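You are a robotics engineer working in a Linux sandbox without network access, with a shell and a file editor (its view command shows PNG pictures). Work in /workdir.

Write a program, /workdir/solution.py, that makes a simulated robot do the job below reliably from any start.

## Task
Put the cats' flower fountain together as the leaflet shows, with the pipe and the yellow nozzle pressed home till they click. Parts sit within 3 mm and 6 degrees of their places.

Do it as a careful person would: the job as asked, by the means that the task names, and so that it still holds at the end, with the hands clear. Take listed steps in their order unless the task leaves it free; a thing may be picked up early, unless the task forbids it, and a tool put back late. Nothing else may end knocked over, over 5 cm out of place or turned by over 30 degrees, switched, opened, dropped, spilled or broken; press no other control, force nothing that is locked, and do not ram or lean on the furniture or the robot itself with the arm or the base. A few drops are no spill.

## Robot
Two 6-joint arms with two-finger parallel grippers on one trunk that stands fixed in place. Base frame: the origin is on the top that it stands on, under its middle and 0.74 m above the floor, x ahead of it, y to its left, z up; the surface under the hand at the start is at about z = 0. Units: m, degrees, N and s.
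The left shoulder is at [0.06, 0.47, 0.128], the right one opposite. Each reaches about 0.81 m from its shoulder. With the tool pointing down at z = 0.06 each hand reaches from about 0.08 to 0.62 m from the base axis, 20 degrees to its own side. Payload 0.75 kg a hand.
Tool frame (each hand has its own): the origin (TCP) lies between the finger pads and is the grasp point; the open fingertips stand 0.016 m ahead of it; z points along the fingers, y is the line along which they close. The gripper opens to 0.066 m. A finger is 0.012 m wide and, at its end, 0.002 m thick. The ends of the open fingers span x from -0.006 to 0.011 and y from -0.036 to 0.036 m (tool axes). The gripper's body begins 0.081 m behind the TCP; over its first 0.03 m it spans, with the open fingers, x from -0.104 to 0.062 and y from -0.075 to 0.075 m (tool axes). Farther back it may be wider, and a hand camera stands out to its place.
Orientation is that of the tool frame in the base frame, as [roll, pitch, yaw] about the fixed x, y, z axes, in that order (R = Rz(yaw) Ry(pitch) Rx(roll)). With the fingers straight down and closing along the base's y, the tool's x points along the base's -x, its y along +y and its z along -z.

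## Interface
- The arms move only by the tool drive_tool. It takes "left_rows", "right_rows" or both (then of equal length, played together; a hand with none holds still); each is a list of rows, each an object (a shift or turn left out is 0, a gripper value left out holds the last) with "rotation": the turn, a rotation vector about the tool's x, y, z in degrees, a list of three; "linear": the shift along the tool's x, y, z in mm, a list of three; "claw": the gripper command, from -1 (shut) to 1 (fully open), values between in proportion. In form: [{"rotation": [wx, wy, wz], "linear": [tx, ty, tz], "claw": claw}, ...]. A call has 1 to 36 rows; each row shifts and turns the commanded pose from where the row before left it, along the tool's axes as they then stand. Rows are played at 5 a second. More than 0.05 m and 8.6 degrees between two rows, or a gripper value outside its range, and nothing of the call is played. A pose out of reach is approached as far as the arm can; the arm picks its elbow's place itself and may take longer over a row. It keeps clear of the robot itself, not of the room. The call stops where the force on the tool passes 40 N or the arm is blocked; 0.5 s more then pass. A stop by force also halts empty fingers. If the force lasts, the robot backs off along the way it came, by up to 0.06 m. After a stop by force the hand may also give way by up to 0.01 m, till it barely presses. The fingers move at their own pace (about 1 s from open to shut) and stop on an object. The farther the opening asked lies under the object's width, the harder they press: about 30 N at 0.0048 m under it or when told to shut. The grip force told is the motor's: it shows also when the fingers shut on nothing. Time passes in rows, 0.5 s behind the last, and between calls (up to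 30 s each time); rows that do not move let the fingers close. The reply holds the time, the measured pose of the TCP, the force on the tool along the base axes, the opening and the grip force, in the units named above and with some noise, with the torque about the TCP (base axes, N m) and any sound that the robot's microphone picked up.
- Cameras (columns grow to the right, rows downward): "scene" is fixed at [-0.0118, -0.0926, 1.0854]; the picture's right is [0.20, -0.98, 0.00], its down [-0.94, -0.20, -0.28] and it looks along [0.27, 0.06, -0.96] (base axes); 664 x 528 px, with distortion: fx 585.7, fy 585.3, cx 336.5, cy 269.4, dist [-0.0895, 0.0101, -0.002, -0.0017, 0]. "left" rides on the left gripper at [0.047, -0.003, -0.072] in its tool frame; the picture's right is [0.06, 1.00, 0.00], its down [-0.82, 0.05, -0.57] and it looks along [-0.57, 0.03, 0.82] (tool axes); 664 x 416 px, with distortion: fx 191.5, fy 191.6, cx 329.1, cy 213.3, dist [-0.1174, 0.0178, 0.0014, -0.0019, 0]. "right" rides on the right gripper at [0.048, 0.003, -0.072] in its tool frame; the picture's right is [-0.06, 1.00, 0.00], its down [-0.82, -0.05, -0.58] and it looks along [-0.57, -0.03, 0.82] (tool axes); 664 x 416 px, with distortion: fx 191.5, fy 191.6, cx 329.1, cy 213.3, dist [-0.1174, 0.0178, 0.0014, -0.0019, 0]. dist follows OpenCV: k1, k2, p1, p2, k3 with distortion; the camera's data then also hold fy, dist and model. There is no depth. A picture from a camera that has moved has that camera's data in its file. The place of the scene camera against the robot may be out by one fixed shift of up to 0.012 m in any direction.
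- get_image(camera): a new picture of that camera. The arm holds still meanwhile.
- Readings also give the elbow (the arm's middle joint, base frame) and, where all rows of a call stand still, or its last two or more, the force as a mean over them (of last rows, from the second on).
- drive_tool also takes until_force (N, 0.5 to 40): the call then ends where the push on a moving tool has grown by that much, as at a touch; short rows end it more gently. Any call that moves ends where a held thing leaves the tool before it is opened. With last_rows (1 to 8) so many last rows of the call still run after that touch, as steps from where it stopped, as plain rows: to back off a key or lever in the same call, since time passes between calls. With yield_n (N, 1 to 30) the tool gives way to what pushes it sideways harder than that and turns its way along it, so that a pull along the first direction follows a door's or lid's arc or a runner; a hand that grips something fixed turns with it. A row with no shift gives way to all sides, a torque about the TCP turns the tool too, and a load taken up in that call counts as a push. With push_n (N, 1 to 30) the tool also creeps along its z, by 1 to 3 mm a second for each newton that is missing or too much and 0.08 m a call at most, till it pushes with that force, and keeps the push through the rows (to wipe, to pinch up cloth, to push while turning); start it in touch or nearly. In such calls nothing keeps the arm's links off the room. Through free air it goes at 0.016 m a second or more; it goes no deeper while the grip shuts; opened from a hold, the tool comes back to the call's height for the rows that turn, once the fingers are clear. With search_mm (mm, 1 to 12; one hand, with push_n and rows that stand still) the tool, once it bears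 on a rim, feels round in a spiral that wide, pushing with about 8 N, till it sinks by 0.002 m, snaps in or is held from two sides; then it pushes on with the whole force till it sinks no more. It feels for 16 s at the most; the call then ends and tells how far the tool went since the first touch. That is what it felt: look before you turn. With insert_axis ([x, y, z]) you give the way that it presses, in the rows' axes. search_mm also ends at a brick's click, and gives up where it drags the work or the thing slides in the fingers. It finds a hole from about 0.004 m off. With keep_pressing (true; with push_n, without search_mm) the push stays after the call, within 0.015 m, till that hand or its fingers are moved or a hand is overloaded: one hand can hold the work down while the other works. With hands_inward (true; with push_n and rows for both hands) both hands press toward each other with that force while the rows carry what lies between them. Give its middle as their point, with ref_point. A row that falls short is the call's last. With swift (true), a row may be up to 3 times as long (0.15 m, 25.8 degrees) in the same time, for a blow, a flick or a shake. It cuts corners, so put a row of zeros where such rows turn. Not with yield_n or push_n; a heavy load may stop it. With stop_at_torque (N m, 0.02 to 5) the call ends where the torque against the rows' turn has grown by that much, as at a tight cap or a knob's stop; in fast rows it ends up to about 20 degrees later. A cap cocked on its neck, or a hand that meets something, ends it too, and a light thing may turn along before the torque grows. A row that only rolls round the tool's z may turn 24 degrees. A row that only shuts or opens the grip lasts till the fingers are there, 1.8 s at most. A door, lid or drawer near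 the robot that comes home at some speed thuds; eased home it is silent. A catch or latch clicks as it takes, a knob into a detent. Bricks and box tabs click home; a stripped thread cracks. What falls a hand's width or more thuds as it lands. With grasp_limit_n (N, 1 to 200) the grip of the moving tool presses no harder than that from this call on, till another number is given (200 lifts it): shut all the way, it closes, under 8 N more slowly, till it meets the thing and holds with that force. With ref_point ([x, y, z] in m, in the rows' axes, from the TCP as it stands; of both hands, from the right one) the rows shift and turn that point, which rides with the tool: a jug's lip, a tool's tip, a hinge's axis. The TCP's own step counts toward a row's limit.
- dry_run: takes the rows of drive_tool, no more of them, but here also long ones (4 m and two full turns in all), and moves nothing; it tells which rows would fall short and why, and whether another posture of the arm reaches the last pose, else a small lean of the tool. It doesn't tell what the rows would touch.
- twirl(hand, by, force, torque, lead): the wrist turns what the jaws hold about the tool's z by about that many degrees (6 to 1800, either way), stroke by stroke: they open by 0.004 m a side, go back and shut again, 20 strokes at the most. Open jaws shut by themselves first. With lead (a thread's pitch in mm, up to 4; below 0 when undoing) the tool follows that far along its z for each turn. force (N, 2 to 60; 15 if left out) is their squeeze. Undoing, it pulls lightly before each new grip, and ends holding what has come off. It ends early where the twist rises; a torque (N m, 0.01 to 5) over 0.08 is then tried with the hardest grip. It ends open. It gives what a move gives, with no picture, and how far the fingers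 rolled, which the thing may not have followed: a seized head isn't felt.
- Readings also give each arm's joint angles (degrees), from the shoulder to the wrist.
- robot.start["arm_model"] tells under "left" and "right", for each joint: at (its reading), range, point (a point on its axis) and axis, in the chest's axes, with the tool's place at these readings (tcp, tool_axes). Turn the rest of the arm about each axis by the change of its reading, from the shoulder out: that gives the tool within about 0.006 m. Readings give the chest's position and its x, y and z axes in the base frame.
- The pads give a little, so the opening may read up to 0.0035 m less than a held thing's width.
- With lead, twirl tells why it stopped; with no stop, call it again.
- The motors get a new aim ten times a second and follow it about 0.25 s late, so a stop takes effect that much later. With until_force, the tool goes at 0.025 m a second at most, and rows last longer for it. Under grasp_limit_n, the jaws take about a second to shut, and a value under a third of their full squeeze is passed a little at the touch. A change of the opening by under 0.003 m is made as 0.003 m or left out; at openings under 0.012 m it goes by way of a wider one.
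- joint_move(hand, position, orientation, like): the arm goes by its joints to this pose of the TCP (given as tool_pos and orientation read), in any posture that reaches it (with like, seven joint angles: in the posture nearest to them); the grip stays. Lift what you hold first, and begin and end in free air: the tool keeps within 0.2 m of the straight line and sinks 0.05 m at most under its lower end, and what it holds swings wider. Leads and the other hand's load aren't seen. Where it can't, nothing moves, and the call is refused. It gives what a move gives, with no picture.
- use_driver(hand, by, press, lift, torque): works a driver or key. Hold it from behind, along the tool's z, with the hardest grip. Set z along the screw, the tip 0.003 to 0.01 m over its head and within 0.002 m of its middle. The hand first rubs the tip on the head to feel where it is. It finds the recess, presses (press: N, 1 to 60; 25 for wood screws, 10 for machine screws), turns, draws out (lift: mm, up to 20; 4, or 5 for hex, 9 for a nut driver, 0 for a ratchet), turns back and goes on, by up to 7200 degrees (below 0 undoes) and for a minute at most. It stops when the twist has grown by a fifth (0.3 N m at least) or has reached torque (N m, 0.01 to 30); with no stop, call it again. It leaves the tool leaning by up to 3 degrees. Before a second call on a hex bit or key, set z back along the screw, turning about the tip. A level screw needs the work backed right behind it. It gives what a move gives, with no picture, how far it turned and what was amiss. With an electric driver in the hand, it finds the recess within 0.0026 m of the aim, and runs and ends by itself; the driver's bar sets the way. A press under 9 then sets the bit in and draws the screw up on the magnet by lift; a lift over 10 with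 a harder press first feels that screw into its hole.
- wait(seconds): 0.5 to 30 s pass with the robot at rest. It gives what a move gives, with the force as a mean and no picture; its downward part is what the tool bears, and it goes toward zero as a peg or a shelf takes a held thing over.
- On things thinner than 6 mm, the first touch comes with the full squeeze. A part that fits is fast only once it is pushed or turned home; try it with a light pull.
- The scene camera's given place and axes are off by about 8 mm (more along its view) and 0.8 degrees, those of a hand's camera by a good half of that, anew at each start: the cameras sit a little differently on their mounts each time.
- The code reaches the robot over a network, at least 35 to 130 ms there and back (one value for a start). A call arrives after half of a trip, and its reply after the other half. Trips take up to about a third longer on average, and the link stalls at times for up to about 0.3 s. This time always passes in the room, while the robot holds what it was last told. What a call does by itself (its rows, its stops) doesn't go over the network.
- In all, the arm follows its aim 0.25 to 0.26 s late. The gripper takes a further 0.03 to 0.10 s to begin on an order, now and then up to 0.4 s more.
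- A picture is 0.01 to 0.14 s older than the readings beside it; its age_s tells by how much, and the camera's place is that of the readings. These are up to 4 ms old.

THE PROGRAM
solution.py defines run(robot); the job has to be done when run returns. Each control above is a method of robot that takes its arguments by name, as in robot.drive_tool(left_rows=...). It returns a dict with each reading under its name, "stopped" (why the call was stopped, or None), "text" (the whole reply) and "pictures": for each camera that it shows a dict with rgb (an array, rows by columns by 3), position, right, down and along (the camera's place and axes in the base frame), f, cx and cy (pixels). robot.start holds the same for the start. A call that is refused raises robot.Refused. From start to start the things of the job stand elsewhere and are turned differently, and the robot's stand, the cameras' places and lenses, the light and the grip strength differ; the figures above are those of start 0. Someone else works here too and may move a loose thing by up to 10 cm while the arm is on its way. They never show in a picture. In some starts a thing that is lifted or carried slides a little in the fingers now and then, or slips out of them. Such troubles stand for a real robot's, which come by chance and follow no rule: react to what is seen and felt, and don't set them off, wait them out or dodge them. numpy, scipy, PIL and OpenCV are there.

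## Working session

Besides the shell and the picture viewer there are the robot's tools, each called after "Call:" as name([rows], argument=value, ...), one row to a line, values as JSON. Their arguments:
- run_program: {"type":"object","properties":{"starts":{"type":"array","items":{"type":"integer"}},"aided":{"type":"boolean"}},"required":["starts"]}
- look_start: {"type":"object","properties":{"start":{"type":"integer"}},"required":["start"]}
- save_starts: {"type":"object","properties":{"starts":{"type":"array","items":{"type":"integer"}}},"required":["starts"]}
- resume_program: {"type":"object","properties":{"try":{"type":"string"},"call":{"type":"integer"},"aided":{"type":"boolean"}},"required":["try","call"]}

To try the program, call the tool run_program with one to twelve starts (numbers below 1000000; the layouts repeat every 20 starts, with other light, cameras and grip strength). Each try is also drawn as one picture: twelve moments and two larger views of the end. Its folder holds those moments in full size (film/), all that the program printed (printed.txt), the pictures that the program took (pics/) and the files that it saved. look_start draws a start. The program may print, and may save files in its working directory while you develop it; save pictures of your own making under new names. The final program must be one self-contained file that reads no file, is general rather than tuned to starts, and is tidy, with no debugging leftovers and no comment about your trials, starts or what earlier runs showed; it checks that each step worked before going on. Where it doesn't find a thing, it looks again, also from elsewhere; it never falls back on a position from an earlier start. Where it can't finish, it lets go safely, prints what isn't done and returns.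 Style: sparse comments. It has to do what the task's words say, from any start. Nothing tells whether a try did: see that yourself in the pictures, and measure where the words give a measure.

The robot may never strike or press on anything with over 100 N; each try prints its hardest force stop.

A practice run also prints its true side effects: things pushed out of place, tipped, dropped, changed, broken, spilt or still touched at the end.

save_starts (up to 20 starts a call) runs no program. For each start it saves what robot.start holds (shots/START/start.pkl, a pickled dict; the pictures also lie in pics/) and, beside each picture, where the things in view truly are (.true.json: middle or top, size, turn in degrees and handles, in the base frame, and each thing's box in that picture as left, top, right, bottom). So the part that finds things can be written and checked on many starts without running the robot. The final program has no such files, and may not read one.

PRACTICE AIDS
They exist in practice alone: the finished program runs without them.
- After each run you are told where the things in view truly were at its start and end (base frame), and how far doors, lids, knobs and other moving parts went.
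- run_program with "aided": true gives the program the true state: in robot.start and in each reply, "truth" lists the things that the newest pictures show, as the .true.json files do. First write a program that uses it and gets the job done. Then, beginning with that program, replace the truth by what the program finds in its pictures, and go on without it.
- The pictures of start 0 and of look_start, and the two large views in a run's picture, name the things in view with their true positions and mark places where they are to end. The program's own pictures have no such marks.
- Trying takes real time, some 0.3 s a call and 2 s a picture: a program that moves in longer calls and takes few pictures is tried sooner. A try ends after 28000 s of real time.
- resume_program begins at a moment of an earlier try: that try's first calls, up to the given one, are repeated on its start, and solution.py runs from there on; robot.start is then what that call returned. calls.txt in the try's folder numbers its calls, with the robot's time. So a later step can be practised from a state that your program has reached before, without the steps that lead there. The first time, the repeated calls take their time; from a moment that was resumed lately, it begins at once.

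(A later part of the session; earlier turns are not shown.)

```bash
cd /workdir; cat src/p5_plan.py
```

```text
# ---------------------------------------------------------------- planning

DOWN = turn(Y, 180)
ROUND = range(0, 360, 15)
LEANS = (-10, 0, 10, 20, 30, 38, 45)
ALL_LEANS = sorted({*LEANS, *range(-180, 180, 15), -52, -38, 52, 142})
# The parts that click home, and how far above their places they may bear before that.
CLICKING = {'pipe': 5, 'nozzle': 11}

# Heights of the grip on the part, the best first, and its width by the hand's yaw.
GRIPS = {
    'pump': ((24,), {0: 34, 90: 40, 180: 34, 270: 40}),
    'sponge': ((26,), {0: 34, 90: 22, 180: 34, 270: 22}),
    'pipe': ((38, 52, 66, 82), dict.fromkeys(ROUND, 12)),
    'holder': ((21,), dict.fromkeys(ROUND, 27)),
    'filter': ((19.5,), {0: 27, 90: 13, 180: 27, 270: 13}),
    'cover': ((22,), dict.fromkeys(ROUND, 38)),
    'flower': ((15,), dict.fromkeys(range(0, 360, 60), 50)),
    'nozzle': ((12,), dict.fromkeys(ROUND, 21.6)),
}
# The robot's trunk and shoulders, and the room behind the work, where the leaflet stands.
FIXTURES = [disc(50, (0, 400)), *[disc(r, (0, h), at=(60, y)) for y in (470, -470) for r, h in ((100, 40), (65, 200))],
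            Block((100, 900), 0, (0, 60), at=(625, 0)), Block((100, 900), 0, (0, 280), at=(660, 0))]


class Grasp:
    """A way to hold a part; `depth` is how far the fingertips reach past the place that they grip."""

    def __init__(self, part, height, yaw, lean, depth):
        heights, widths = GRIPS[part.name]
        self.height, self.yaw, self.lean, self.depth, self.width = height, yaw, lean, depth, widths[yaw]
        self.opening, self.squeeze = min(66, self.width + 14), 8 if part.name == 'sponge' else 200
        self.sound = depth == 8 and lean in LEANS and not (part.name == 'sponge' and yaw % 180)
        self.cost = (height - heights[0]) / 12 + (8 - depth)
        self.pad = np.array([2.5, 0, 16 - depth])
        self.T = shift(z=height) @ turn(Z, yaw) @ turn(Y, -lean) @ DOWN @ shift(*-self.pad)

    def suits(self, part, place):
        """Whether the hand comes from above and stays over what the part lies on."""
        tool, hand = place @ self.T, hand_points(self.opening)
        return (tool[2, 2] < -0.45 and abs(tool[2, 1]) < 0.4
                and (carry(tool, hand)[:, 2] + 0.09 * (hand[:, 2] - 20)).min() > part.shape.lowest(place))


class Planner:
    def __init__(self, arms, parts):
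        self.arms, self.parts = arms, parts

    def others(self, part):
        return [other for other in self.parts if other.known and other is not part and other.state != 'held']

    def clearance(self, points, part):
        gaps = [block.distance(points).min() for block in FIXTURES] + [points[:, 2].min() + 2]
        for other in self.others(part):
            local = carry(inv(other.world), points)
            near = local[norm(local - other.shape.middle, axis=1) < other.shape.size + 15]
            if len(near):
                gaps.append(other.shape.distance(near).min())
            if other.name == 'tray':
                # Other people's things may stand beyond it.
                y = other.world[1, 3]
                gaps.append(np.maximum(abs(y) + 168 - np.sign(y) * points[:, 1], points[:, 2] - 90).min())
        return min(gaps)

    def ceiling(self, part):
        """The height above which a load passes over everything."""
        return max([carry(other.world, other.shape.hull)[:, 2].max() for other in self.others(part)] + [105]) + 18

    def above(self, part, place, hold):
        """The tool's pose over a place, when it has the pose `hold` on the part."""
        lowest = min(part.shape.lowest(place), carry(place @ hold, hand_points(66))[:, 2].min() + 10)
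        return shift(z=max(25, self.ceiling(part) - lowest)) @ place @ hold

    def cost(self, arm, part, grasp, place):
        """How awkward it is to hold the part at this place and above it."""
        tool = place @ grasp.T
        q, room = arm.angles(tool)
        if room < 3 or (room := min(room, arm.angles(self.above(part, place, grasp.T))[1])) < 3:
            return np.inf
        gap = self.clearance(carry(tool, hand_points(grasp.opening)), part)
        if gap < 1.5:
            return np.inf
        askew = (180 - tilt_of(tool)) / 25 + 20 * abs(tool[2, 1]) + abs(q[[3, 5]]) @ (0.02, 0.005) / DEG
        return max(0, 30 - room) ** 2 / 60 + max(0, 10 - gap) ** 2 / 10 + askew + grasp.cost

    @staticmethod
    def dislike(arm, part, grasp):
        return sum(25 for other, T in part.shunned if other is arm and apart(T, grasp.T) < 30)

    @staticmethod
    def grasps(part):
        fallen = tilt_of(part.world) > 7 or part.state == 'held' and not part.grasp.sound
        ways = itertools.product(*GRIPS[part.name], *((ALL_LEANS, (8, 5, 3)) if fallen else (LEANS, [8])))
        grasps = {way: Grasp(part, *way) for way in ways}
        return {way: g for way, g in grasps.items() if part.shape.distance(carry(g.T, hand_points(g.opening))).min() > 0.5}

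    def depots(self, part, rest):
        """Free places where a part can be put down."""
        places = (shift(x, y) @ turn(Z, yaw) @ rest
                  for x, y, yaw in itertools.product(range(150, 300, 30), range(-200, 201, 40), range(0, 360, 30)))
        free = [place for place in places if self.clearance(carry(place, part.shape.hull) + 3 * Z, part) > 4.9]
        if part.state == 'held' and rest is ONE and tilt_of(part.origin) < 3:
            free.append(part.origin)
        return free

    def plan(self, part, seat):
        """An arm, a grasp, where to take the part, and whether that is its seat or a place to take it anew."""
        grasps, turns = self.grasps(part), range(0, 360, part.shape.period or 15)

        def put(arm, grasp, place):
            if grasp.sound or part.name in CLICKING and abs(grasp.lean) <= 60:
                return self.cost(arm, part, grasp, place) + self.dislike(arm, part, grasp) + 10 * (not grasp.sound)
            return np.inf

        @functools.cache
        def put_square(arm, way):
            return put(arm, grasps[way], seat) if way in grasps else np.inf

        def finish(arm, g):
            return min(put_square(arm, (g.height, (g.yaw + yaw) % 360, g.lean, g.depth)) for yaw in turns)

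        if part.state == 'held':
            arm = self.arms[part is self.arms[1].load]
            part.grasp.T, picks = inv(part.T), {(arm, part.grasp): 4}
            options = [(put(arm, part.grasp, place), arm, part.grasp, place, True)
                       for place in (seat @ turn(Z, yaw) for yaw in turns)]
        else:
            picks = {(arm, g): self.cost(arm, part, g, part.world) + self.dislike(arm, part, g)
                     for g in grasps.values() if g.suits(part, part.world) for arm in self.arms}
            picks = {pick: cost for pick, cost in picks.items() if cost < np.inf}
            options = [(cost + finish(*pick), *pick, seat, True) for pick, cost in picks.items()]
        best = min(options, key=lambda option: option[0], default=(np.inf,))
        # The pipe is never stood on the table, where it would topple.
        for rest in part.shape.rests[part.name == 'pipe':]:
            firsts = [pick for pick in picks if pick[1].suits(part, rest)]
            if not firsts:
                continue
            first = min(firsts, key=picks.get)
            if picks[first] + (8 if rest is ONE else 16) > best[0]:
                continue
            seconds = {(arm, g): finish(arm, g) for g in grasps.values() if g.suits(part, rest) for arm in self.arms}
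            if rest is not ONE and part.name != 'pipe':
                seconds = {(arm, g): min(cost, 20 + g.cost) + 8 for (arm, g), cost in seconds.items() if g.suits(part, ONE)}
            second = min(seconds, key=seconds.get, default=None)
            detour = picks[first] + seconds.get(second, np.inf) + 8
            for place in self.depots(part, rest) if detour < best[0] else []:
                cost = detour + self.cost(first[0], part, first[1], place)
                if cost < best[0]:
                    cost += self.cost(second[0], part, second[1], place)
                if cost < best[0]:
                    best = (cost, *first, place, False)
        if best[0] == np.inf:
            raise Trouble(f'no hand can take the {part.name} to its place')
        return best[1:]

    def gap(self, arm, tool, busy):
        """The gap between an arm with its tool at this pose and some balls."""
        centres, radii = arm.balls(tool, arm.angles(tool)[0])
        return (cdist(centres, busy[0]) - radii[:, None] - busy[1]).min()

    def lookout(self, arm, target, busy, slant, side=0):
        """A pose from which a hand sees the target from about this slant and side without being in the way."""
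        bearing = np.arctan2(*(target - arm.joints.shoulder)[1::-1]) / DEG
        best = (np.inf, None)
        for aside, pitch, distance in itertools.product(range(-45, 46, 15), (-8, 0, 8, 16), (210, 240, 280, 330)):
            view = shift(*target) @ turn(Z, bearing + aside) @ turn(Y, -slant - pitch) @ shift(z=distance)
            tool = view @ turn(Y, 14) @ DOWN @ shift(*-arm.mount[:3, 3])
            cost = distance / 20 + abs(aside - side) / 15 + abs(pitch) / 6
            if (cost < best[0] and tool[2, 3] > self.ceiling(None) + 20 and arm.angles(tool)[1] > 8
                    and self.gap(arm, tool, busy) > 30 and self.clearance(carry(tool, hand_points(66)), None) > 30):
                best = (cost, tool)
        return best[1]
```

```bash
cd /workdir; cat src/p6_task.py
```

```text
# ---------------------------------------------------------------- the job

# A part's place in the basin, and how far above it the part meets what guides it.
SEATS = {
    'pump': ((8, 0, 6), 8),
    'sponge': ((47, 0, 6), 8),
    'pipe': ((0, 0, 36), 11),
    'holder': ((0, 0, 54), 80),
    'filter': ((56.5, 0, 3.9), 5),
    'cover': ((0, 0, 79), 53),
    'flower': ((0, 0, 107), 27),
    'nozzle': ((0, 0, 126), 9),
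}
THREADED = ('holder', 'cover', 'flower', 'nozzle')
ASIDE = [(0, 0), (0, 0), (1.3, 0), (-1.3, 0), (0, 1.3), (0, -1.3)]
LOOKOUTS = [np.array([x, y, 10]) for x in (290, 400, 190) for y in (0, 150, -150, 300, -300, 450, -450)]


class Job:
    def __init__(self, robot):
        self.robot, self.belief = robot, Belief()
        self.arms = [Arm(robot, self.belief, name, self.on_reply) for name in ('left', 'right')]
        names = 'basin pump sponge pipe holder filter filter cover flower nozzle tray tray cup'.split()
        self.parts = [Part(self.belief, name) for name in names]
        self.basin, self.pump, _, self.pipe, self.holder, _, _, self.cover = self.parts[:8]
        self.steps, self.trays, self.cup = self.parts[1:10], self.parts[10:12], self.parts[12]
        self.eyes = Eyes(robot, self.belief, self.arms, self.parts)
        self.planner = Planner(self.arms, self.parts)
        self.done, self.clicks, self.adrift = [], 0, False

    def on_reply(self, reply):
        heard = str(reply.get('heard'))
        self.clicks += heard.count('snap') - heard.count('pop')
        for arm in self.arms:
            arm.read(reply)

    def other(self, arm):
        return self.arms[arm is self.arms[0]]

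    # Moving and looking

    def rise(self, arm):
        missing = self.planner.ceiling(arm.load) - arm.lowest(arm.tool.world)
        if missing > 4:
            self.check(arm, arm.slide(shift(z=missing) @ arm.tool.world, 18))

    def go(self, arm, goal):
        if apart(goal, arm.tool.world) > 12:
            self.rise(arm)
            self.check(arm, arm.travel(goal))

    def check(self, arm, reply):
        if reply['stopped']:
            arm.drive([{}] * 5)
        self.check_grip(arm)
        if reply['stopped']:
            raise Trouble(f'the {arm.name} arm was {reply["stopped"]}')

    def rest(self, *arms):
        for arm in arms:
            self.go(arm, shift(280, 440 * arm.side, 240) @ DOWN)

    def view(self, target, slant, *wanted, side=0):
        """Looks at a place with the nearest free hand that can."""
        for arm in sorted(self.arms, key=lambda arm: -arm.side * target[1]):
            if not arm.load:
                self.rest(self.other(arm))
                tool = self.planner.lookout(arm, target, self.other(arm).balls(), slant, side)
                if tool is not None:
                    self.go(arm, tool)
                    return self.eyes.look(arm.camera, *wanted)
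        return self.eyes.look(self.eyes.scene)

    def search(self, parts):
        """Looks for parts from above, then from ever more places, till a hand's camera has seen each."""
        hints = [tray.middle for tray in self.trays if tray.known] + LOOKOUTS
        views = [(target, slant) for slant in (12, 32) for target in hints]
        self.rest(*self.arms)
        picture = self.eyes.look(self.eyes.scene)
        for _ in range(len(views)):
            for part in parts:
                if not part.known:
                    self.eyes.find(picture, part)
            parts = [part for part in parts if not (picture.camera.arm and picture.sure(part))]
            if not parts:
                return
            found = [part for part in parts if part.known]
            target, slant = (found[0].middle, 12) if found else views.pop(0)
            picture = self.view(target, slant, *found)
            if found and found[0] not in picture.seen:
                found[0].known = False
        raise Trouble('not found: ' + ', '.join(part.name for part in parts))

    def orient(self, part):
        """Settles which way round a part stands whose outline is the same both ways."""
        votes = 0
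        for slant in (None, 8, 20, 0, 30):
            picture = self.eyes.look(self.eyes.scene) if slant is None else self.view(part.middle, slant, part)
            votes += self.eyes.turned(picture, part)
            if slant is not None and abs(votes) > 25:
                break
        if votes > 0:
            part.move(turn(Z, 180))

    def survey(self):
        for arm in self.arms:
            self.eyes.calibrate(arm)
        self.search([self.cover, self.holder, self.basin])
        self.rest(*self.arms)
        picture = self.eyes.look(self.eyes.scene)
        for tray, part in zip(self.trays, (self.cover, self.holder)):
            self.eyes.find_tray(picture, tray, part)
        self.orient(self.basin)
        self.search(sorted((part for part in self.steps if not part.known), key=lambda part: -part.shape.size))
        self.cup.parent, self.cup.known = self.pipe, True
        self.cup.attach(None)
        self.orient(self.pump)

    def recover(self, part):
        """Finds a part that has fallen or was moved, however it lies."""
        lost = np.append(part.middle[:2], 30)
        self.rest(*self.arms)
        for target in [None, lost] + sorted(LOOKOUTS, key=lambda target: norm(target - lost)):
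            picture = self.eyes.look(self.eyes.scene) if target is None else self.view(target, 10)
            guesses = self.eyes.guess(picture, part, lost)
            if guesses and guesses[0][0] > 0.5 and self.confirm(part, guesses):
                return
        raise Trouble(f'the {part.name} is nowhere to be seen')

    def confirm(self, part, guesses):
        """Looks at the best guess from three sides, and adopts the pose that suits all views."""
        middle, views = part.shape.middle, []
        target = carry(guesses[0][1], middle)
        for slant, side in ((5, 0), (28, -40), (28, 40)):
            picture = self.view(target, slant, side=side)
            guesses = guesses if views else guesses + self.eyes.guess(picture, part, target)
            views.append((picture, picture.camera.world, self.eyes.viewer(picture, part)))
        verdicts = [self.eyes.judge(part, views, T) for _, T in guesses if norm((carry(T, middle) - target)[:2]) < 100]
        upright = 0.04 if part.dropped else 0.12
        merit, T = max(verdicts, key=lambda verdict: verdict[0] + upright * (tilt_of(verdict[1]) < 10))
        part.known = merit > 0.5
        if part.known:
            part.reset(None, T, spread(2.5, 2.5, 3, 3))
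            self.eyes.look(picture.camera, part)
            part.flatten()
        return part.known

    def find_fountain(self):
        """Finds the basin again, with all that is in it."""
        top = self.cover if self.cover in self.done else self.basin
        self.rest(*self.arms)
        for slant in (12, 25, 5, 35):
            self.basin.loosen(spread(40, 0, 0, 12))
            self.eyes.look(self.eyes.scene, top)
            if self.view(self.basin.middle, slant, top).sure(top):
                self.adrift = False
                return
        raise Trouble('the basin is nowhere to be seen')

    # Taking

    def fetch(self, part):
        """Takes a part and lifts it."""
        arm, grasp, *_ = self.planner.plan(part, self.seat(part))
        self.rest(self.other(arm))
        self.go(arm, self.planner.above(part, part.world, grasp.T))
        arm.grip(grasp.opening)
        try:
            self.approach(arm, part, grasp)
            arm.grip(0, grasp.squeeze)
            if not 0.55 * grasp.width < arm.width < grasp.width + 5:
                arm.grip(grasp.opening)
                raise Trouble(f'the grip on the {part.name} failed')
        except Trouble:
            if part.known:
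                part.shunned.append((arm, grasp.T))
            self.rise(arm)
            self.lose(part)
            raise
        self.hold(arm, part, grasp)
        arm.slide(shift(z=25) @ arm.tool.world, 5)
        self.inspect(arm, [arm.camera])
        self.rise(arm)

    def approach(self, arm, part, grasp):
        """Brings the open fingers down round a part, looking on the way."""
        seen, lift = False, (arm.tool.world - part.world @ grasp.T)[2, 3]
        for k, height in enumerate((min(45, lift), 12, 0)):
            picture = self.eyes.look(arm.camera, part)
            seen |= part in picture.seen
            if part in picture.missed or k and not seen:
                part.known = False
                raise Trouble(f'the {part.name} is not where it was')
            reply = arm.slide(shift(z=height) @ part.world @ grasp.T, 12 if height else 5)
            if reply['stopped'] or arm.force[2] > 15:
                raise Trouble(f'the hand is blocked over the {part.name}')
        self.eyes.look(arm.camera, part)
        arm.settle(part.world @ grasp.T, 1.2, grasp.pad)
        if grasp.depth < 8:
            arm.slide(shift(z=-2) @ part.world @ grasp.T, 1, touching=True)
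        self.eyes.look(arm.camera, part)

    def hold(self, arm, part, grasp):
        """Closing has centred the part between the fingers and set it square to them."""
        arm.load, arm.held_width = part, arm.width
        part.state, part.grasp, part.origin = 'held', grasp, part.world
        if part.name == 'sponge' and not grasp.yaw % 180:
            part.shape = SHAPES['squeezed sponge']
        part.attach(arm.tool)
        part.loosen(spread(0.7, 0.5, 1.5, 1.5))
        closing, pad = grasp.T[:3, 1], carry(grasp.T, grasp.pad)
        ways = [np.append(closing, np.cross(pad, closing)) / 0.2, np.append((0, 0, 0), np.cross(Z, closing)) / (0.5 * DEG)]
        if len(GRIPS[part.name][1]) < len(ROUND):
            ways.append(np.append((0, 0, 0), Z) / (0.7 * DEG))
        self.belief.constrain(part, arm.tool, inv(grasp.T), np.transpose(ways) @ ways)

    def lose(self, part):
        part.attach(None)
        part.state, part.known, part.shape = 'loose', False, SHAPES[part.name]

    def check_grip(self, arm):
        if arm.load and arm.width < 0.6 * arm.held_width:
            part, arm.load = arm.load, None
            part.dropped = True
            self.lose(part)
            raise Trouble(f'the {part.name} has slipped out of the fingers')

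    def inspect(self, arm, cameras, *wanted):
        """Looks how the load lies in the fingers."""
        self.check_grip(arm)
        arm.load.loosen(spread(0.2, 0.2, 0.3, 0.25))
        pictures = []
        for camera in cameras:
            clear = any(picture.sure(arm.load, 0.68) for picture in pictures)
            pictures.append(self.eyes.look(camera, *wanted, *([] if clear else [arm.load])))
        return pictures

    # Putting

    def seat(self, part):
        place = SEATS[part.name][0]
        if part.name == 'filter':
            return self.holder.world @ turn(Z, 180 * (self.steps.index(part) % 2)) @ shift(*place)
        return self.basin.world @ shift(*place)

    def depth(self, part):
        return part.world[2, 3] - self.seat(part)[2, 3]

    def goal(self, part, height):
        """The tool's pose that holds the part this far above its seat."""
        T = shift(z=height) @ level(self.seat(part)) @ turn(Z, part.turned)
        if part.name in THREADED:
            axis = carry(self.pipe.world, Z * (T[2, 3] - self.pipe.world[2, 3]).clip(0, 98))
            guided = np.interp(SEATS[part.name][1] - height, (12, 30), (1, 0.3))
            T[:2, 3] += guided * (axis - T[:3, 3])[:2]
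        elif part is self.pipe:
            T[:2, 3] = carry(self.pump.world, np.array([-8, 0, 41]))[:2]
        return shift(*part.aside) @ T @ inv(part.T)

    def post(self, arm, part, high):
        """Sets the other hand where its camera sees the part go in."""
        helper, low = self.other(arm), self.goal(part, 0)
        poses, hull = [high, low] + arm.route(arm.tool.world, high), part.shape.hull
        balls = [arm.balls(T, arm.angles(T)[0]) for T in poses] + [(carry(T @ part.T, hull), np.full(len(hull), 5)) for T in poses]
        target = (self.goal(part, SEATS[part.name][1]) @ part.T)[:3, 3]
        tool = self.planner.lookout(helper, target, [np.concatenate(some) for some in zip(*balls)], 55)
        if tool is None:
            self.rest(helper)
            return []
        self.go(helper, tool)
        self.eyes.look(helper.camera, self.basin)
        return [helper.camera]

    def watch(self, arm, cameras, strict=False):
        family = [self.basin] + self.done
        pictures = self.inspect(arm, cameras, *family)
        if strict and not any(picture.sure(part) for picture in pictures for part in family):
            pictures.append(self.eyes.look(self.eyes.scene, *family))
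        seen = [part for picture in pictures for part in family if part in picture.seen]
        missed = [part for picture in pictures for part in family if part in picture.missed]
        if not seen and (strict or missed) or strict and len(missed) > len(seen):
            self.adrift = True
            raise Trouble('the basin is not where it was')

    def put(self, part, arm):
        mouth, cameras = SEATS[part.name][1], [arm.camera]
        part.aside = (0, 0)
        high = self.planner.above(part, self.goal(part, 0) @ part.T, inv(part.T))
        if part.name in THREADED or part is self.pipe:
            self.rise(arm)
            cameras += self.post(arm, part, high)
        else:
            self.rest(self.other(arm))
        self.go(arm, high)
        self.watch(arm, cameras, True)
        for height in (mouth + 16, mouth + 6):
            arm.slide(self.goal(part, height), 8)
            self.watch(arm, cameras)
        for attempt, part.aside in enumerate(ASIDE):
            self.align(part, arm, mouth + 3.5)
            if self.insert(part, arm, cameras, attempt):
                return self.release(arm, self.basin)
            arm.slide(shift(z=max(2, mouth + 6 - self.depth(part))) @ arm.tool.world, 3, touching=True)
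            arm.load.loosen(spread(0.5, 0.7, 1.5, 1))
            self.watch(arm, cameras)
        part.shunned.append((arm, inv(part.T)))
        raise Trouble(f'the {part.name} does not go in')

    def align(self, part, arm, height):
        """Brings the part over its place in like strokes, in which the joints' friction repeats."""
        goal = self.goal(part, height)
        for k in range(5):
            arm.stroke(goal, 1 / (k + 1.5))
            miss = (arm.tool.world @ part.T - goal @ part.T)[:3, 3]
            if norm(miss * (1, 1, 0.15)) < 0.6 + 0.15 * k:
                return

    def lower(self, part, arm, end):
        """Lowers a part step by step; False if it bears on something first."""
        height = self.depth(part)
        while height > end:
            height = max(end, height - (6 if 9 < height < SEATS[part.name][1] - 5 else 3))
            arm.slide(self.goal(part, height), 1.5, touching=True)
            self.check_grip(arm)
            if self.depth(part) - height > (3 if arm.force[2] > 7 else 6.5):
                return False
        return True

    def insert(self, part, arm, cameras, attempt):
        if part.name in ('holder', 'cover'):
            if not self.lower(part, arm, 37 if part is self.holder else 13):
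                return False
            self.watch(arm, cameras)
        self.lower(part, arm, -5)
        if self.depth(part) > 3.5 and attempt % 3 == 1 and part.name in ('pump', 'pipe', 'filter'):
            arm.feel()
        firm = part.name in CLICKING and part.grasp.sound
        if firm and not self.clicked(part) and self.depth(part) < CLICKING[part.name]:
            arm.press(self.goal(part, 0), lambda: self.clicked(part))
            part.loosen(spread(0.5, 1.5, 1.5, 1))
        self.inspect(arm, cameras)
        if firm and not (part is self.pipe and attempt):
            return self.clicked(part)
        return self.clicked(part) or self.depth(part) < CLICKING.get(part.name, 2.8)

    def clicked(self, part):
        return part.name in CLICKING and self.clicks > (part is not self.pipe)

    def release(self, arm, parent):
        part, opening = arm.load, arm.load.grasp.opening
        arm.relax()
        arm.load = None
        part.attach(parent)
        part.loosen(spread(0.7, 1, 1, 1.5))
        part.state, part.shape = 'put', SHAPES[part.name]
        for _ in range(3):
            arm.grip(opening)
            if arm.width > opening - 4:
                break
            arm.grip(part.grasp.width + 1)
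            arm.slide(shift(z=4) @ arm.tool.world, 2)
        arm.slide(shift(z=30) @ arm.tool.world, 6)
        part.loosen(spread(0.5, 0.7, 0.7, 1))
        pictures = [self.eyes.look(arm.camera, part)]
        self.rise(arm)
        return pictures + [self.eyes.look(arm.camera, part)]

    def set_down(self, part, arm, place):
        self.rest(self.other(arm))
        self.go(arm, self.planner.above(part, place, inv(part.T)))
        self.inspect(arm, [arm.camera])
        arm.slide(shift(z=8) @ place @ inv(part.T), 12)
        arm.slide(shift(z=-2) @ place @ inv(part.T), 2, touching=True)
        self.check_grip(arm)
        self.release(arm, None)
        part.flatten()
        part.state = 'loose'

    # Checking

    def astray(self, part):
        T, period = inv(self.seat(part)) @ part.world, part.shape.period
        return (norm(T[:2, 3]) > 3.5 or abs(T[2, 3]) > 2.2 or tilt_of(T) > (2.2 if part.shape.size > 60 else 4.5)
                or bool(period) and abs(wrap(yaw_of(T), period)) > 4.5)

    def shown_seated(self, part, pictures):
        """Whether the pictures show the part in its place; in doubt, more are taken."""
        for slant in (25, 45):
            if any(picture.sure(part) for picture in pictures) and not self.astray(part):
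                break
            pictures = pictures + [self.view(part.middle, slant, part)]
        if not any(part in picture.seen for picture in pictures):
            self.lose(part)
        return part.known and not self.astray(part)

    def seated(self, part, pictures):
        """Whether the part is home, by its click if it has one; if so, that is added to the belief."""
        if not (self.clicked(part) if part.name in CLICKING else self.shown_seated(part, pictures)):
            return False
        T = shift(*(inv(self.basin.world) @ self.seat(part))[:3, 3]) @ turn(Z, yaw_of(part.T))
        sigma = spread(1.3, 0.4, 1 if part.name in CLICKING else 0.4, 1e3)
        if not part.known or self.astray(part):
            part.reset(self.basin, T, spread(1.3, 1, 1.5, 1))
        self.belief.constrain(part, self.basin, T, np.diag(sigma ** -2))
        part.state, part.known = 'seated', True
        return True

    def advance(self, part):
        """Takes the part one step nearer to its place; True once it sits there."""
        for arm in self.arms:
            self.check_grip(arm)
        if self.clicked(part):
            for arm in self.arms:
                if arm.load:
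                    self.release(arm, self.basin)
            return self.seated(part, [])
        if self.adrift:
            self.find_fountain()
        if not part.known:
            self.recover(part)
        if part.state != 'held':
            self.fetch(part)
        seat = self.seat(part)
        arm, _, place, home = self.planner.plan(part, seat)
        if not home:
            self.set_down(part, arm, place)
            return False
        part.turned = yaw_of(place) - yaw_of(seat)
        if self.seated(part, self.put(part, arm)):
            return True
        part.shunned.append((arm, part.grasp.T))
        return False

    def install(self, part):
        for _ in range(12):
            try:
                if self.advance(part):
                    return self.done.append(part)
            except Trouble as trouble:
                print(f'Trouble with the {part.name}: {trouble}.')
        raise Trouble(f'the {part.name} would not go into its place')

    def work(self):
        self.survey()
        for part in self.steps:
            self.install(part)

    def withdraw(self):
        """Puts back what a hand still holds, and takes both hands away."""
        for arm in self.arms:
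            with contextlib.suppress(Trouble):
                if arm.load:
                    self.set_down(arm.load, arm, arm.load.origin)
        for arm in self.arms:
            with contextlib.suppress(Trouble):
                self.rest(arm)


def run(robot):
    job = Job(robot)
    try:
        job.work()
    except (Trouble, robot.Refused, np.linalg.LinAlgError) as trouble:
        print(f'Stopped: {trouble}. Not in place:', ', '.join(part.name for part in job.steps if part not in job.done))
    else:
        print('The fountain is put together.')
    job.withdraw()
```

```bash
cd /workdir; cat dev/wrap.py dev/build.py dev/x_drop.py dev/tr.sh
```

```text
# ================================================================ DEV WRAPPER
import pickle, io, time, base64, traceback, zlib
np.set_printoptions(precision=1, suppress=True, linewidth=250, floatmode='fixed', sign=' ')
NAMES={'fountain basin':'basin','fountain pump':'pump','intake sponge':'sponge','filter holder':'holder','carbon filter':'filter','fountain cover':'cover','fountain flower':'flower','riser pipe':'pipe','yellow nozzle':'nozzle','flower fountain tray':'tray'}
class D: pass
D.log=[]; D.n=0; D.truth={}; D.t=0; D.out=None; D.npic=0; D.job=None; D.tic=time.process_time()
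def say(*a):
    D.out.write(' '.join(str(x) for x in a)+'\n'); D.out.flush()
class Proxy:
    def __init__(s, r): s.r=r; s.start=r.start; s.Refused=r.Refused
    def __getattr__(s, k):
        def f(**kw):
            D.n+=1
            try: rep=getattr(s.r,k)(**kw)
            except s.Refused as e:
                say('#%d REFUSED'%D.n,k,e); raise
            D.log.append((k,kw,{a:b for a,b in rep.items() if a!='pictures'}|({'pictures':{c:{x:y for x,y in p.items() if x!='rgb'} for c,p in rep['pictures'].items()}} if 'pictures' in rep else {})))
            if 'time_s' in rep: D.t=rep['time_s']
            if k=='get_image' and rep.get('truth'): D.truth=rep['truth']
            if k!='get_image':
                h='left' if 'left_rows' in kw or kw.get('hand')=='left' else 'right'
                ex={a:b for a,b in rep.items() if a not in ('text','truth','pictures','time_s','stopped') and not a.startswith(('left','right','chest'))}
                say('#%d t%.1f'%(D.n,D.t),h[0],len(kw.get(h+'_rows',[])),'grip' if 'grasp_limit_n' in kw else 'feel' if 'search_mm' in kw else {a:b for a,b in kw.items() if 'rows' not in a} or '',np.array(rep[h+'_tool_pos'])*1000,'F',np.array(rep[h+'_force']),'w%.1f'%(rep[h+'_width']*1000),rep['stopped'] or '', 'HEARD '+str(rep['heard']) if 'heard' in rep else '')
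            return rep
        return f
def true_of(part):
    th=D.truth if isinstance(D.truth,list) else D.truth.get('things',[])
    c=[t for t in th if NAMES.get(t['name'])==part.name]
    if not c: return None
    m=carry(part.world,part.shape.middle)
    return min(c,key=lambda t:norm(np.array(t['centre'])*1000-m))
def err(part):
    t=true_of(part)
    if t is None: return ''
    e=carry(part.world,part.shape.middle)-np.array(t['centre'])*1000
    return '(%.1f %.1f %.1f y%.1f t%.0f/%s)'%(*e,wrap(yaw_of(part.world)-t['yaw'],part.shape.period) if part.shape.period else 0,tilt_of(part.world),t['tilt'])
def dumps(job):
    class P(pickle.Pickler):
        def persistent_id(s,o):
            if isinstance(o,Proxy): return ('robot','')
            if isinstance(o,type) and globals().get(o.__name__) is o: return ('cls',o.__name__)
            if isinstance(o,Shape): return ('shape',[k for k,v in SHAPES.items() if v is o][0])
    b=io.BytesIO(); P(b).dump(job); return b.getvalue()
def loads(b,robot):
    class U(pickle.Unpickler):
        def persistent_load(s,i): return robot if i[0]=='robot' else globals()[i[1]] if i[0]=='cls' else SHAPES[i[1]]
    return U(io.BytesIO(b)).load()
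def brief(a):
    return 'pic' if isinstance(a,Picture) else a.name if hasattr(a,'name') else 'g(%d,%d,%d%s)'%(a.height,a.yaw,a.lean,'' if a.depth==8 else ',d%d'%a.depth) if isinstance(a,Grasp) else '%s/%.0f'%(a[:3,3],yaw_of(a)) if isinstance(a,np.ndarray) and a.ndim==2 else '[%s]'%','.join(map(brief,a)) if isinstance(a,(list,tuple)) else '%.1f'%a if isinstance(a,float) else str(a)
def traced(cls,name,check=False):
    if not hasattr(cls,name): return
    f=getattr(cls,name)
    def g(s,*a,**k):
        say('==',name,*map(brief,a[:1] if name=='confirm' else a),'call',D.n)
        if check: open('ck_%d_%s.pkl'%(D.n,name),'wb').write(dumps((s,a,D.n)))
        try: r=f(s,*a,**k)
        except Trouble as e:
            say('== TROUBLE in',name,e); raise
        if r is not None and not isinstance(r,(Picture,list)): say('==',name,'->',brief(r))
        return r
    g.__name__=name
    setattr(cls,name,g)
for n_ in 'search fetch release set_down seated find_fountain orient align confirm'.split(): traced(Job,n_)
for n_ in 'advance put insert recover'.split(): traced(Job,n_,True)
traced(Planner,'plan')
_stroke=Arm.stroke
def stroke(s,goal,*a):
    _stroke(s,goal,*a); say('   miss',(s.tool.world@s.load.T-goal@s.load.T)[:3,3])
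Arm.stroke=stroke
_doubt=Eyes.doubt
def doubt(s,p,part,fit):
    f=_doubt(s,p,part,fit); p.all[part]=f; f.doubted='' if f is fit else '*%.2f'%fit.quality; return f
Eyes.doubt=doubt
_turned=Eyes.turned
def turned(s,p,part):
    v=_turned(s,p,part); say('   vote',part.name,'%.0f'%v); return v
Eyes.turned=turned
_shoot,_fit,_look,_find=Eyes.shoot,Eyes.fit,Eyes.look,Eyes.find
def shoot(s,camera):
    p=_shoot(s,camera); p.all={}; p.n=D.n; return p
def fit(s,picture,part,*a,**k):
    f=_fit(s,picture,part,*a,**k)
    if f: picture.all[part]=f
    return f
def draw(p,tag=''):
    im=cv2.resize(p.rgb[...,::-1].clip(0,255).astype(np.uint8),None,fx=2,fy=2,interpolation=cv2.INTER_CUBIC)
    for f in p.all.values():
        if f.count:
            for u,m in zip(p.project(carry(f.pose,f.edges[:,:3])),f.met): cv2.circle(im,tuple((((u+.5)*2-.5)*16).astype(int)),14,(255,0,255) if m>.3 else (0,0,255),-1,cv2.LINE_AA,4)
    cv2.imwrite('o%04d.jpg'%p.n,im if not p.camera.arm else im[:560,164:1164],[cv2.IMWRITE_JPEG_QUALITY,88])
def look(s,camera,*w,**k):
    open('s%04d.pkl'%(D.n+1),'wb').write(zlib.compress(dumps((s,camera,w)),1))
    p=_look(s,camera,*w,**k)
    say('#%d'%p.n,camera.name.upper(),*['%s%s%.2f/%d/%.1f%s%s'%(pt.name[:3],':' if pt in p.seen else '!',f.quality,f.count,f.surprise,getattr(f,'doubted',''),err(pt) if pt in w or pt.name in('basin','pipe') else '') for pt,f in p.all.items()])
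    draw(p); return p
def find(s,p,part,*a,**k):
    f=_find(s,p,part,*a,**k)
    say('   find',part.name,p.camera.name,f and '%.2f/%d'%(f.merit,f.count),part.known and (brief(part.world),err(part)))
    if f: p.all[part]=f; draw(p)
    return f
Eyes.shoot,Eyes.fit,Eyes.look,Eyes.find=shoot,fit,look,find
_guess,_judge=Eyes.guess,Eyes.judge
def what(part,T): return '%s u%s'%(carry(T,part.shape.middle).round().astype(int),T[2,:3])
def guess(s,p,part,lost):
    g=_guess(s,p,part,lost); t=true_of(part)
    say('   guess',p.camera.name,*['%.2f%s'%(m,what(part,T)) for m,T in g[:3]],'TRUE',t and (t['centre'],t['tilt'])); return g
def judge(s,part,views,T):
    m,U=_judge(s,part,views,T); say('   judge %.2f'%m,what(part,U)); return m,U
Eyes.guess,Eyes.judge=guess,judge
DROPS={}; FORCE=[]
_follow,_hold=Arm.follow,Job.hold
def hold(s,arm,part,grasp):
    _hold(s,arm,part,grasp); D.fall=None
    if D.rng.random()<DROPS.get(part.name,0) and not part.dropped: D.fall=D.rng.uniform(0.1,1)**0.7*(norm((part.world-s.seat(part))[:2,3])+130)
def follow(s,path,**k):
    if s.load and getattr(D,'fall',None):
        pts=np.array([s.joints.forward(q)[0][:3,3] for q in [s.joints.q]+list(path)]); L=np.cumsum(norm(np.diff(pts,axis=0),axis=1))
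        if L[-1]>D.fall:
            i=int(np.searchsorted(L,D.fall)); D.fall=None; D.openat=(max(0,min(i,len(path)-1)-1),(s.width+8)/33-1); say('== INJECT DROP',s.load.name)
            r=_follow(s,path[:i+2],**k); s.grip(0); return dict(r,stopped='stopped: the held thing left the tool')
        D.fall-=L[-1]
    return _follow(s,path,**k)
_drive=Arm.drive
def drive(s,rows,**k):
    if getattr(D,'openat',None):
        i,c=D.openat; D.openat=None; rows=list(rows); i=min(i,len(rows)-1); rows[i]=dict(rows[i],claw=min(1,c))
    return _drive(s,rows,**k)
Arm.follow,Job.hold,Arm.drive=follow,hold,drive
_run=run
def run(robot):
    D.out=open('trace.txt','w'); r=Proxy(robot); D.rng=np.random.default_rng(int(abs(robot.start['left_force'][0]*1000+robot.start['right_tool_pos'][0]*1e6+robot.start['left_tool_pos'][1]*1e7)))
    try:
        if RESUME:
            job,a,D.n=loads(zlib.decompress(base64.b64decode(RESUME[min(RESUME,key=lambda t:abs(t-robot.start.get("time_s",0)))])),r); job.on_reply(robot.start) if 'time_s' in robot.start else 0; resumed(job,*a)
        else: _run(r)
    except Exception:
        say(traceback.format_exc()); print(traceback.format_exc()[-500:])
    finally:
        pickle.dump(D.log,open('log.pkl','wb')); print('calls',D.n,'t',D.t,'cpu %.0f'%(time.process_time()-D.tic))
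# build.py [final] | - [expfile] | run_start:call[,run_start:call...] expfile
import sys,glob,base64,zlib,pickle
s=''.join(open(f).read() for f in sorted(glob.glob('/workdir/src/p[1-9]*.py')))
a=sys.argv[1:]
if a!=['final']:
    s+=open('/workdir/dev/wrap.py').read(); R={}
    for spec in a[0].split(',') if a and a[0]!='-' else []:
        run,n=spec.split(':'); run='/workdir/runs/'+run.replace('_','_start'); f=sorted(glob.glob(f'{run}/ck_{n}_*.pkl'))[0]
        t=[l[2]['time_s'] for l in pickle.load(open(run+'/log.pkl','rb'))[:int(n)] if 'time_s' in l[2]][-1]
        R[t]=base64.b64encode(zlib.compress(open(f,'rb').read())).decode(); print(f,t)
    s+='RESUME=%r\n'%R
    if len(a)>1: s+=open(a[1]).read()
open('/workdir/solution.py','w').write(s); compile(s,'s','exec')
_run0=_run
def _run(r):
    early=D.rng.random()<EARLY
    DROPS.update(dict(pump=.6,sponge=.6,pipe=.7,flower=.5,nozzle=.5,cover=.4) if early else dict(holder=.7,filter=.6,cover=.7,flower=.7,nozzle=.7))
    _run0(r)
EARLY=0.55
#!/bin/bash
# tr.sh run from to keep-regex : trace lines by call number, only the fits of the named parts
python3 - "$@" <<'P'
import sys,re,glob
run=glob.glob('/workdir/runs/'+sys.argv[1])[0]; a,b=int(sys.argv[2]),int(sys.argv[3]); keep=sys.argv[4].split(',') if len(sys.argv)>4 else None; n=0
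for l in open(run+'/trace.txt'):
    m=re.match(r'#(\d+)',l)
    if m: n=int(m.group(1))
    if not a<=n<=b or re.match(r'(left|right|chest)',l): continue
    if keep: l=re.sub(r' (bas|pum|spo|pip|hol|fil|cov|flo|noz)[:!][\d./]+(\([^)]*\))?',lambda m:m.group(0) if m.group(1) in keep else '',l)
    l=re.sub(r"'insert_axis': \[[^]]*\]",'',l).replace("; the commanded pose is now the measured one",'').replace("{'grasp_limit_n': 200}",'grip'); l=re.sub(r"'stopped in row[^}]*","",l); l=re.sub(r' +',' ',l).replace('[ ','[')
    print(l.rstrip()[:300])
P
```

```bash
cd /workdir; export OMP_NUM_THREADS=1; python3 dev/end.py '018_*'; dev/tr.sh 018_start127 20 84 pum
```

```text
018_start120 snaps 2 
018_start121 snaps 2 
018_start122 snaps 2 
018_start123 snaps 2  nozzle(0 0 0 y0 t4)
018_start124 snaps 1  flower(96 126 -107 y0 t180) nozzle(198 -34 -121 y0 t0)
018_start125 snaps 0 only 7 pump(419 126 -10 y60 t90) sponge(248 39 -1 y-2 t0) holder(-305 -60 -49 y-7 t0) cover(293 -95 -74 y-2 t0) flower(167 38 -102 y0 t0) pipe(235 41 -31 y0 t0) nozzle(154 -61 -121 y0 t0)
018_start126 snaps 0 only 7 sponge(-1 1 0 y0 t180) holder(311 159 -49 y13 t0) cover(-348 54 -74 y8 t0) flower(-202 -55 -102 y0 t0) pipe(-266 -105 -74 y0 t90) nozzle(-206 45 -121 y0 t0)
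018_start127 snaps 0 only 7 pump(-385 -185 -0 y8 t0) sponge(-344 -150 -1 y7 t0) holder(320 64 -49 y11 t0) cover(-316 -18 -74 y7 t0) flower(-172 -129 -102 y0 t0) pipe(-237 -142 -31 y0 t0) nozzle(-174 -29 -121 y0 t0)
#20 t40.7 r 15 [275.0 -439.9 240.1] F [-4.9 0.5 -5.4] w66.1
#21 t43.7 l 12 [234.3 323.9 182.9] F [0.2 1.0 2.9] w66.1
#22 LEFT pum:0.87/147/1.0(5.9 3.4 -1.8 y0.2 t0/0)
#23 t46.8 l 9 [339.3 238.6 145.9] F [-6.3 5.9 -2.3] w66.1
#24 LEFT
== orient pump call 24
#25 SCENE pum:0.83/149/0.4
 vote pump -31
#26 t50.7 l 12 [235.1 446.8 157.4] F [4.8 -2.6 0.8] w66.1
#27 LEFT pum:0.92/140/1.6(6.1 2.9 -0.9 y0.1 t0/0)
 vote pump -36
== advance pump call 27
== fetch pump call 27
== plan pump [336.4 49.5 5.9]/-99 call 27
== plan -> [left,g(24,90,0),[336.4 49.5 5.9]/-99,True]
#28 t53.0 l 6 [231.1 446.6 153.8] F [5.2 1.4 1.7] w66.1
#29 t54.4 l 3 grip [230.9 446.6 153.8] F [2.7 1.0 1.6] w53.9
#30 LEFT pum:0.90/140/1.3(6.1 2.8 -0.9 y0.0 t0/0)
#31 t57.0 l 9 [230.7 445.0 78.9] F [0.2 0.3 3.1] w53.9
#32 LEFT pum!0.07/138/0.6(32.2 -14.2 -1.0 y-1.0 t0/0)
#33 t59.5 l 6 [230.2 445.9 138.8] F [-0.6 -0.8 -4.0] w53.9
== TROUBLE in fetch the pump is not where it was
== TROUBLE in advance the pump is not where it was
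== advance pump call 33
== recover pump call 33
#34 t61.7 l 8 [274.9 444.7 235.6] F [-5.1 -0.9 -4.6] w53.9
#35 SCENE
 guess scene 0.77[210 457 39] u[1.0 -0.1 0.3] 0.76[199 457 37] u[-0.9 -0.2 -0.3] 0.76[206 459 25] u[-0.0 0.0 1.0] TRUE ([0.2, 0.456, 0.026], 0)
== confirm pump call 35
#36 t67.0 l 7 [222.6 463.6 171.9] F [4.3 -2.7 2.8] w53.9
#37 LEFT
 guess left 0.85[206 458 25] u[0.0 -0.0 1.0] 0.83[206 458 28] u[-0.0 -0.0 1.0] 0.78[199 458 39] u[1.0 0.0 0.0] TRUE ([0.2, 0.456, 0.026], 0)
#38 t73.0 l 11 [183.3 478.1 197.3] F [3.4 -2.9 3.1] w53.9
#39 LEFT
#40 t76.6 l 13 [178.2 460.9 197.5] F [3.2 0.9 3.2] w53.9
#41 LEFT
 judge 0.38 [215 458 47] u[1.0 0.0 0.3]
 judge 0.62 [202 456 24] u[-1.0 -0.0 -0.2]
 judge 0.82 [207 458 24] u[0.0 -0.0 1.0]
 judge 0.63 [212 460 31] u[-1.0 0.0 0.2]
 judge 0.49 [211 460 40] u[1.0 -0.1 0.1]
 judge 0.60 [212 462 32] u[-0.9 0.4 0.2]
 judge 0.82 [207 458 24] u[0.0 -0.0 1.0]
 judge 0.38 [208 464 23] u[0.9 0.1 0.4]
 judge 0.82 [207 458 24] u[0.0 -0.0 1.0]
 judge 0.51 [211 459 42] u[0.0 -1.0 0.1]
 judge 0.57 [209 459 14] u[0.0 0.1 -1.0]
 judge 0.74 [207 458 12] u[-0.0 0.0 -1.0]
 judge 0.69 [216 458 19] u[0.0 -1.0 0.2]
 judge 0.52 [212 457 30] u[-0.2 1.0 0.2]
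 judge 0.70 [216 458 19] u[-0.0 1.0 0.2]
 judge 0.82 [207 458 24] u[0.0 -0.0 1.0]
 judge 0.82 [207 458 24] u[0.0 -0.0 1.0]
 judge 0.52 [196 462 36] u[1.0 0.1 -0.0]
 judge 0.53 [207 462 36] u[-1.0 0.1 0.1]
 judge 0.66 [201 460 29] u[-1.0 -0.0 -0.2]
 judge 0.66 [203 458 23] u[0.0 1.0 -0.2]
 judge 0.73 [207 458 12] u[0.0 -0.0 -1.0]
 judge 0.55 [208 461 32] u[1.0 -0.1 0.0]
 judge 0.46 [207 461 34] u[-0.2 -1.0 0.0]
 judge 0.69 [216 458 19] u[-0.0 1.0 0.2]
 judge 0.47 [211 458 35] u[0.2 -1.0 0.2]
 judge 0.42 [200 460 40] u[-1.0 -0.1 -0.1]
 judge 0.58 [216 461 19] u[0.2 1.0 0.2]
 judge 0.41 [206 459 11] u[1.0 -0.0 0.0]
 judge 0.50 [195 465 39] u[0.1 -1.0 0.0]
 judge 0.54 [207 465 25] u[-0.4 -0.0 0.9]
 judge 0.57 [202 458 44] u[-0.2 -0.0 -1.0]
#42 LEFT pum:0.85/154/0.1(7.0 2.0 -2.3 y0.2 t1/0)
== confirm -> True
== fetch pump call 42
== plan pump [336.4 49.4 5.9]/-99 call 42
== plan -> [left,g(24,0,0),[336.4 49.4 5.9]/-99,True]
#43 t92.6 l 23 [203.1 462.4 151.3] F [0.6 0.0 2.8] w53.9
#44 t94.0 l 3 grip [203.1 462.4 150.8] F [-1.2 0.0 1.4] w47.9
#45 LEFT pum:0.95/138/1.2(6.8 1.7 -1.1 y0.5 t0/0)
#46 t96.8 l 9 [201.7 457.2 79.5] F [2.7 0.8 1.9] w47.9
#47 LEFT pum:0.93/138/1.2(6.8 1.5 -1.1 y0.3 t0/0)
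#48 t98.0 l 5 [201.6 457.3 79.4] F [2.8 0.5 1.5] w47.9
#49 LEFT pum:0.95/138/0.8(6.8 1.5 -1.4 y0.2 t0/0)
#50 t99.1 l 11 [201.4 457.3 79.3] F [2.1 -1.2 1.6] w47.9
#51 LEFT pum:0.95/138/0.6(6.8 1.4 -1.6 y0.2 t0/0)
#52 t101.7 l 8 [202.8 457.4 81.7] F [-0.1 -0.1 2.7] w47.9
#53 t103.8 l 8 [201.8 458.1 82.1] F [0.6 -2.6 3.3] w47.9
#54 t106.0 l 8 [202.2 458.3 81.5] F [0.0 -1.9 3.8] w47.9
#55 LEFT pum:0.95/138/0.8(6.9 1.4 -1.7 y0.2 t0/0)
#56 t108.1 l 3 grip [202.1 458.4 80.9] F [2.0 -2.5 3.2] w0.0
#57 t109.9 l 3 grip [201.6 458.9 80.2] F [2.2 -2.7 0.2] w47.6
#58 t111.9 l 7 [207.8 459.9 185.0] F [-0.6 0.4 -4.2] w47.6
== TROUBLE in fetch the grip on the pump failed
== TROUBLE in advance the grip on the pump failed
== advance pump call 58
== recover pump call 58
#59 t116.9 l 22 [283.3 444.3 283.9] F [-4.4 3.0 -5.4] w47.6
#60 SCENE
 guess scene 0.77[211 458 37] u[0.9 -0.2 0.3] 0.77[207 459 25] u[-0.0 0.0 1.0] 0.77[210 462 16] u[-0.0 0.0 1.0] TRUE ([0.2, 0.456, 0.026], 0)
== confirm pump call 60
#61 t122.8 l 9 [227.3 461.9 223.3] F [3.9 -2.7 2.9] w47.6
#62 LEFT
 guess left 0.84[206 458 29] u[-0.0 0.0 1.0] 0.84[206 458 24] u[0.0 -0.0 1.0] 0.81[202 456 38] u[-1.0 0.1 -0.1] TRUE ([0.2, 0.456, 0.026], 0)
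#63 t128.8 l 10 [190.3 476.7 238.4] F [2.8 -2.3 4.2] w47.6
#64 LEFT
#65 t132.6 l 14 [185.1 461.5 244.5] F [3.0 2.3 3.0] w47.6
#66 LEFT
 judge 0.63 [211 460 35] u[1.0 -0.1 0.1]
 judge 0.82 [207 458 22] u[0.0 -0.0 1.0]
 judge 0.82 [207 458 22] u[0.0 -0.0 1.0]
 judge 0.58 [200 460 33] u[1.0 0.1 -0.1]
 judge 0.42 [207 464 24] u[0.9 0.1 0.3]
 judge 0.49 [208 458 16] u[-1.0 -0.1 -0.0]
 judge 0.52 [211 460 37] u[-1.0 0.1 0.0]
 judge 0.60 [208 457 35] u[-1.0 -0.1 0.1]
 judge 0.62 [216 458 15] u[-0.0 1.0 0.1]
 judge 0.61 [216 458 16] u[-0.0 1.0 0.1]
 judge 0.61 [209 461 41] u[-0.2 -1.0 0.2]
 judge 0.32 [204 466 31] u[0.3 -0.9 0.1]
 judge 0.82 [207 458 22] u[0.0 -0.0 1.0]
 judge 0.63 [209 459 11] u[0.1 0.1 -1.0]
 judge 0.74 [207 458 11] u[0.0 -0.0 -1.0]
 judge 0.63 [210 460 11] u[0.1 0.2 -1.0]
 judge 0.82 [207 458 22] u[0.0 -0.0 1.0]
 judge 0.82 [207 458 22] u[0.0 -0.0 1.0]
 judge 0.66 [201 457 28] u[-1.0 -0.1 -0.2]
 judge 0.74 [207 458 11] u[-0.0 -0.0 -1.0]
 judge 0.49 [206 452 16] u[0.9 0.0 -0.3]
 judge 0.72 [212 458 19] u[-0.0 1.0 -0.1]
 judge 0.74 [207 458 11] u[-0.0 -0.0 -1.0]
 judge 0.58 [199 461 35] u[1.0 0.1 -0.1]
 judge 0.64 [202 459 28] u[-0.1 -1.0 -0.2]
 judge 0.73 [207 458 11] u[0.0 -0.0 -1.0]
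 judge 0.61 [207 457 35] u[1.0 0.1 0.1]
 judge 0.59 [212 460 31] u[-1.0 0.1 0.2]
 judge 0.59 [211 459 35] u[-0.1 1.0 0.2]
 judge 0.63 [211 454 13] u[-0.9 0.2 -0.4]
 judge 0.53 [207 469 22] u[-0.2 -0.0 1.0]
 judge 0.51 [196 459 37] u[0.1 1.0 -0.0]
 judge 0.63 [199 461 34] u[0.2 -1.0 -0.2]
 judge 0.72 [212 458 19] u[0.0 -1.0 -0.1]
#67 LEFT pum:0.85/154/0.2(7.2 2.0 -3.8 y0.3 t1/0)
== confirm -> True
== fetch pump call 67
== plan pump [336.2 49.7 6.0]/-99 call 67
== plan -> [left,g(24,180,0),[336.2 49.7 6.0]/-99,True]
#68 t148.8 l 19 [204.9 461.4 204.2] F [0.7 -0.2 4.5] w47.6
#69 t149.9 l 3 grip [204.8 461.4 204.0] F [0.3 0.1 2.9] w47.6
#70 LEFT pum:0.72/136/1.1(6.7 1.9 -1.7 y0.4 t0/0)
#71 t153.5 l 13 [203.6 464.7 126.5] F [3.5 -1.0 2.8] w47.6
#72 LEFT pum:0.75/133/1.4(6.7 1.8 -0.5 y0.3 t0/0)
#73 t156.1 l 9 [201.6 461.8 95.2] F [0.3 0.3 3.9] w47.6
#74 LEFT pum:0.71/132/0.9(6.7 1.8 0.0 y0.4 t0/0)
#75 t160.1 l 14 [201.1 463.0 84.8] F [0.7 0.1 4.2] w47.6
#76 LEFT pum:0.70/131/0.8(6.7 1.7 0.2 y0.4 t0/0)
#77 t163.1 l 9 [200.6 462.7 83.8] F [-0.2 1.5 2.8] w47.6
#78 t165.3 l 8 [199.7 464.3 82.9] F [4.9 -0.4 2.0] w47.6
#79 t167.5 l 8 [201.0 463.8 83.8] F [1.3 -1.4 3.7] w47.6
#80 LEFT pum:0.69/131/0.6(6.7 1.7 0.4 y0.4 t0/0)
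#81 t169.9 l 3 grip [200.4 463.8 82.8] F [4.0 -0.6 2.3] w0.0
#82 t171.7 l 3 grip [200.0 463.9 82.5] F [1.6 0.8 0.2] w47.9
#83 t173.7 l 7 [204.4 465.4 185.1] F [-1.3 -0.2 -4.4] w47.9
== TROUBLE in fetch the grip on the pump failed
== TROUBLE in advance the grip on the pump failed
== advance pump call 83
== recover pump call 83
#84 t178.7 l 22 [283.0 444.8 285.2] F [-4.6 1.3 -5.2] w47.9
```

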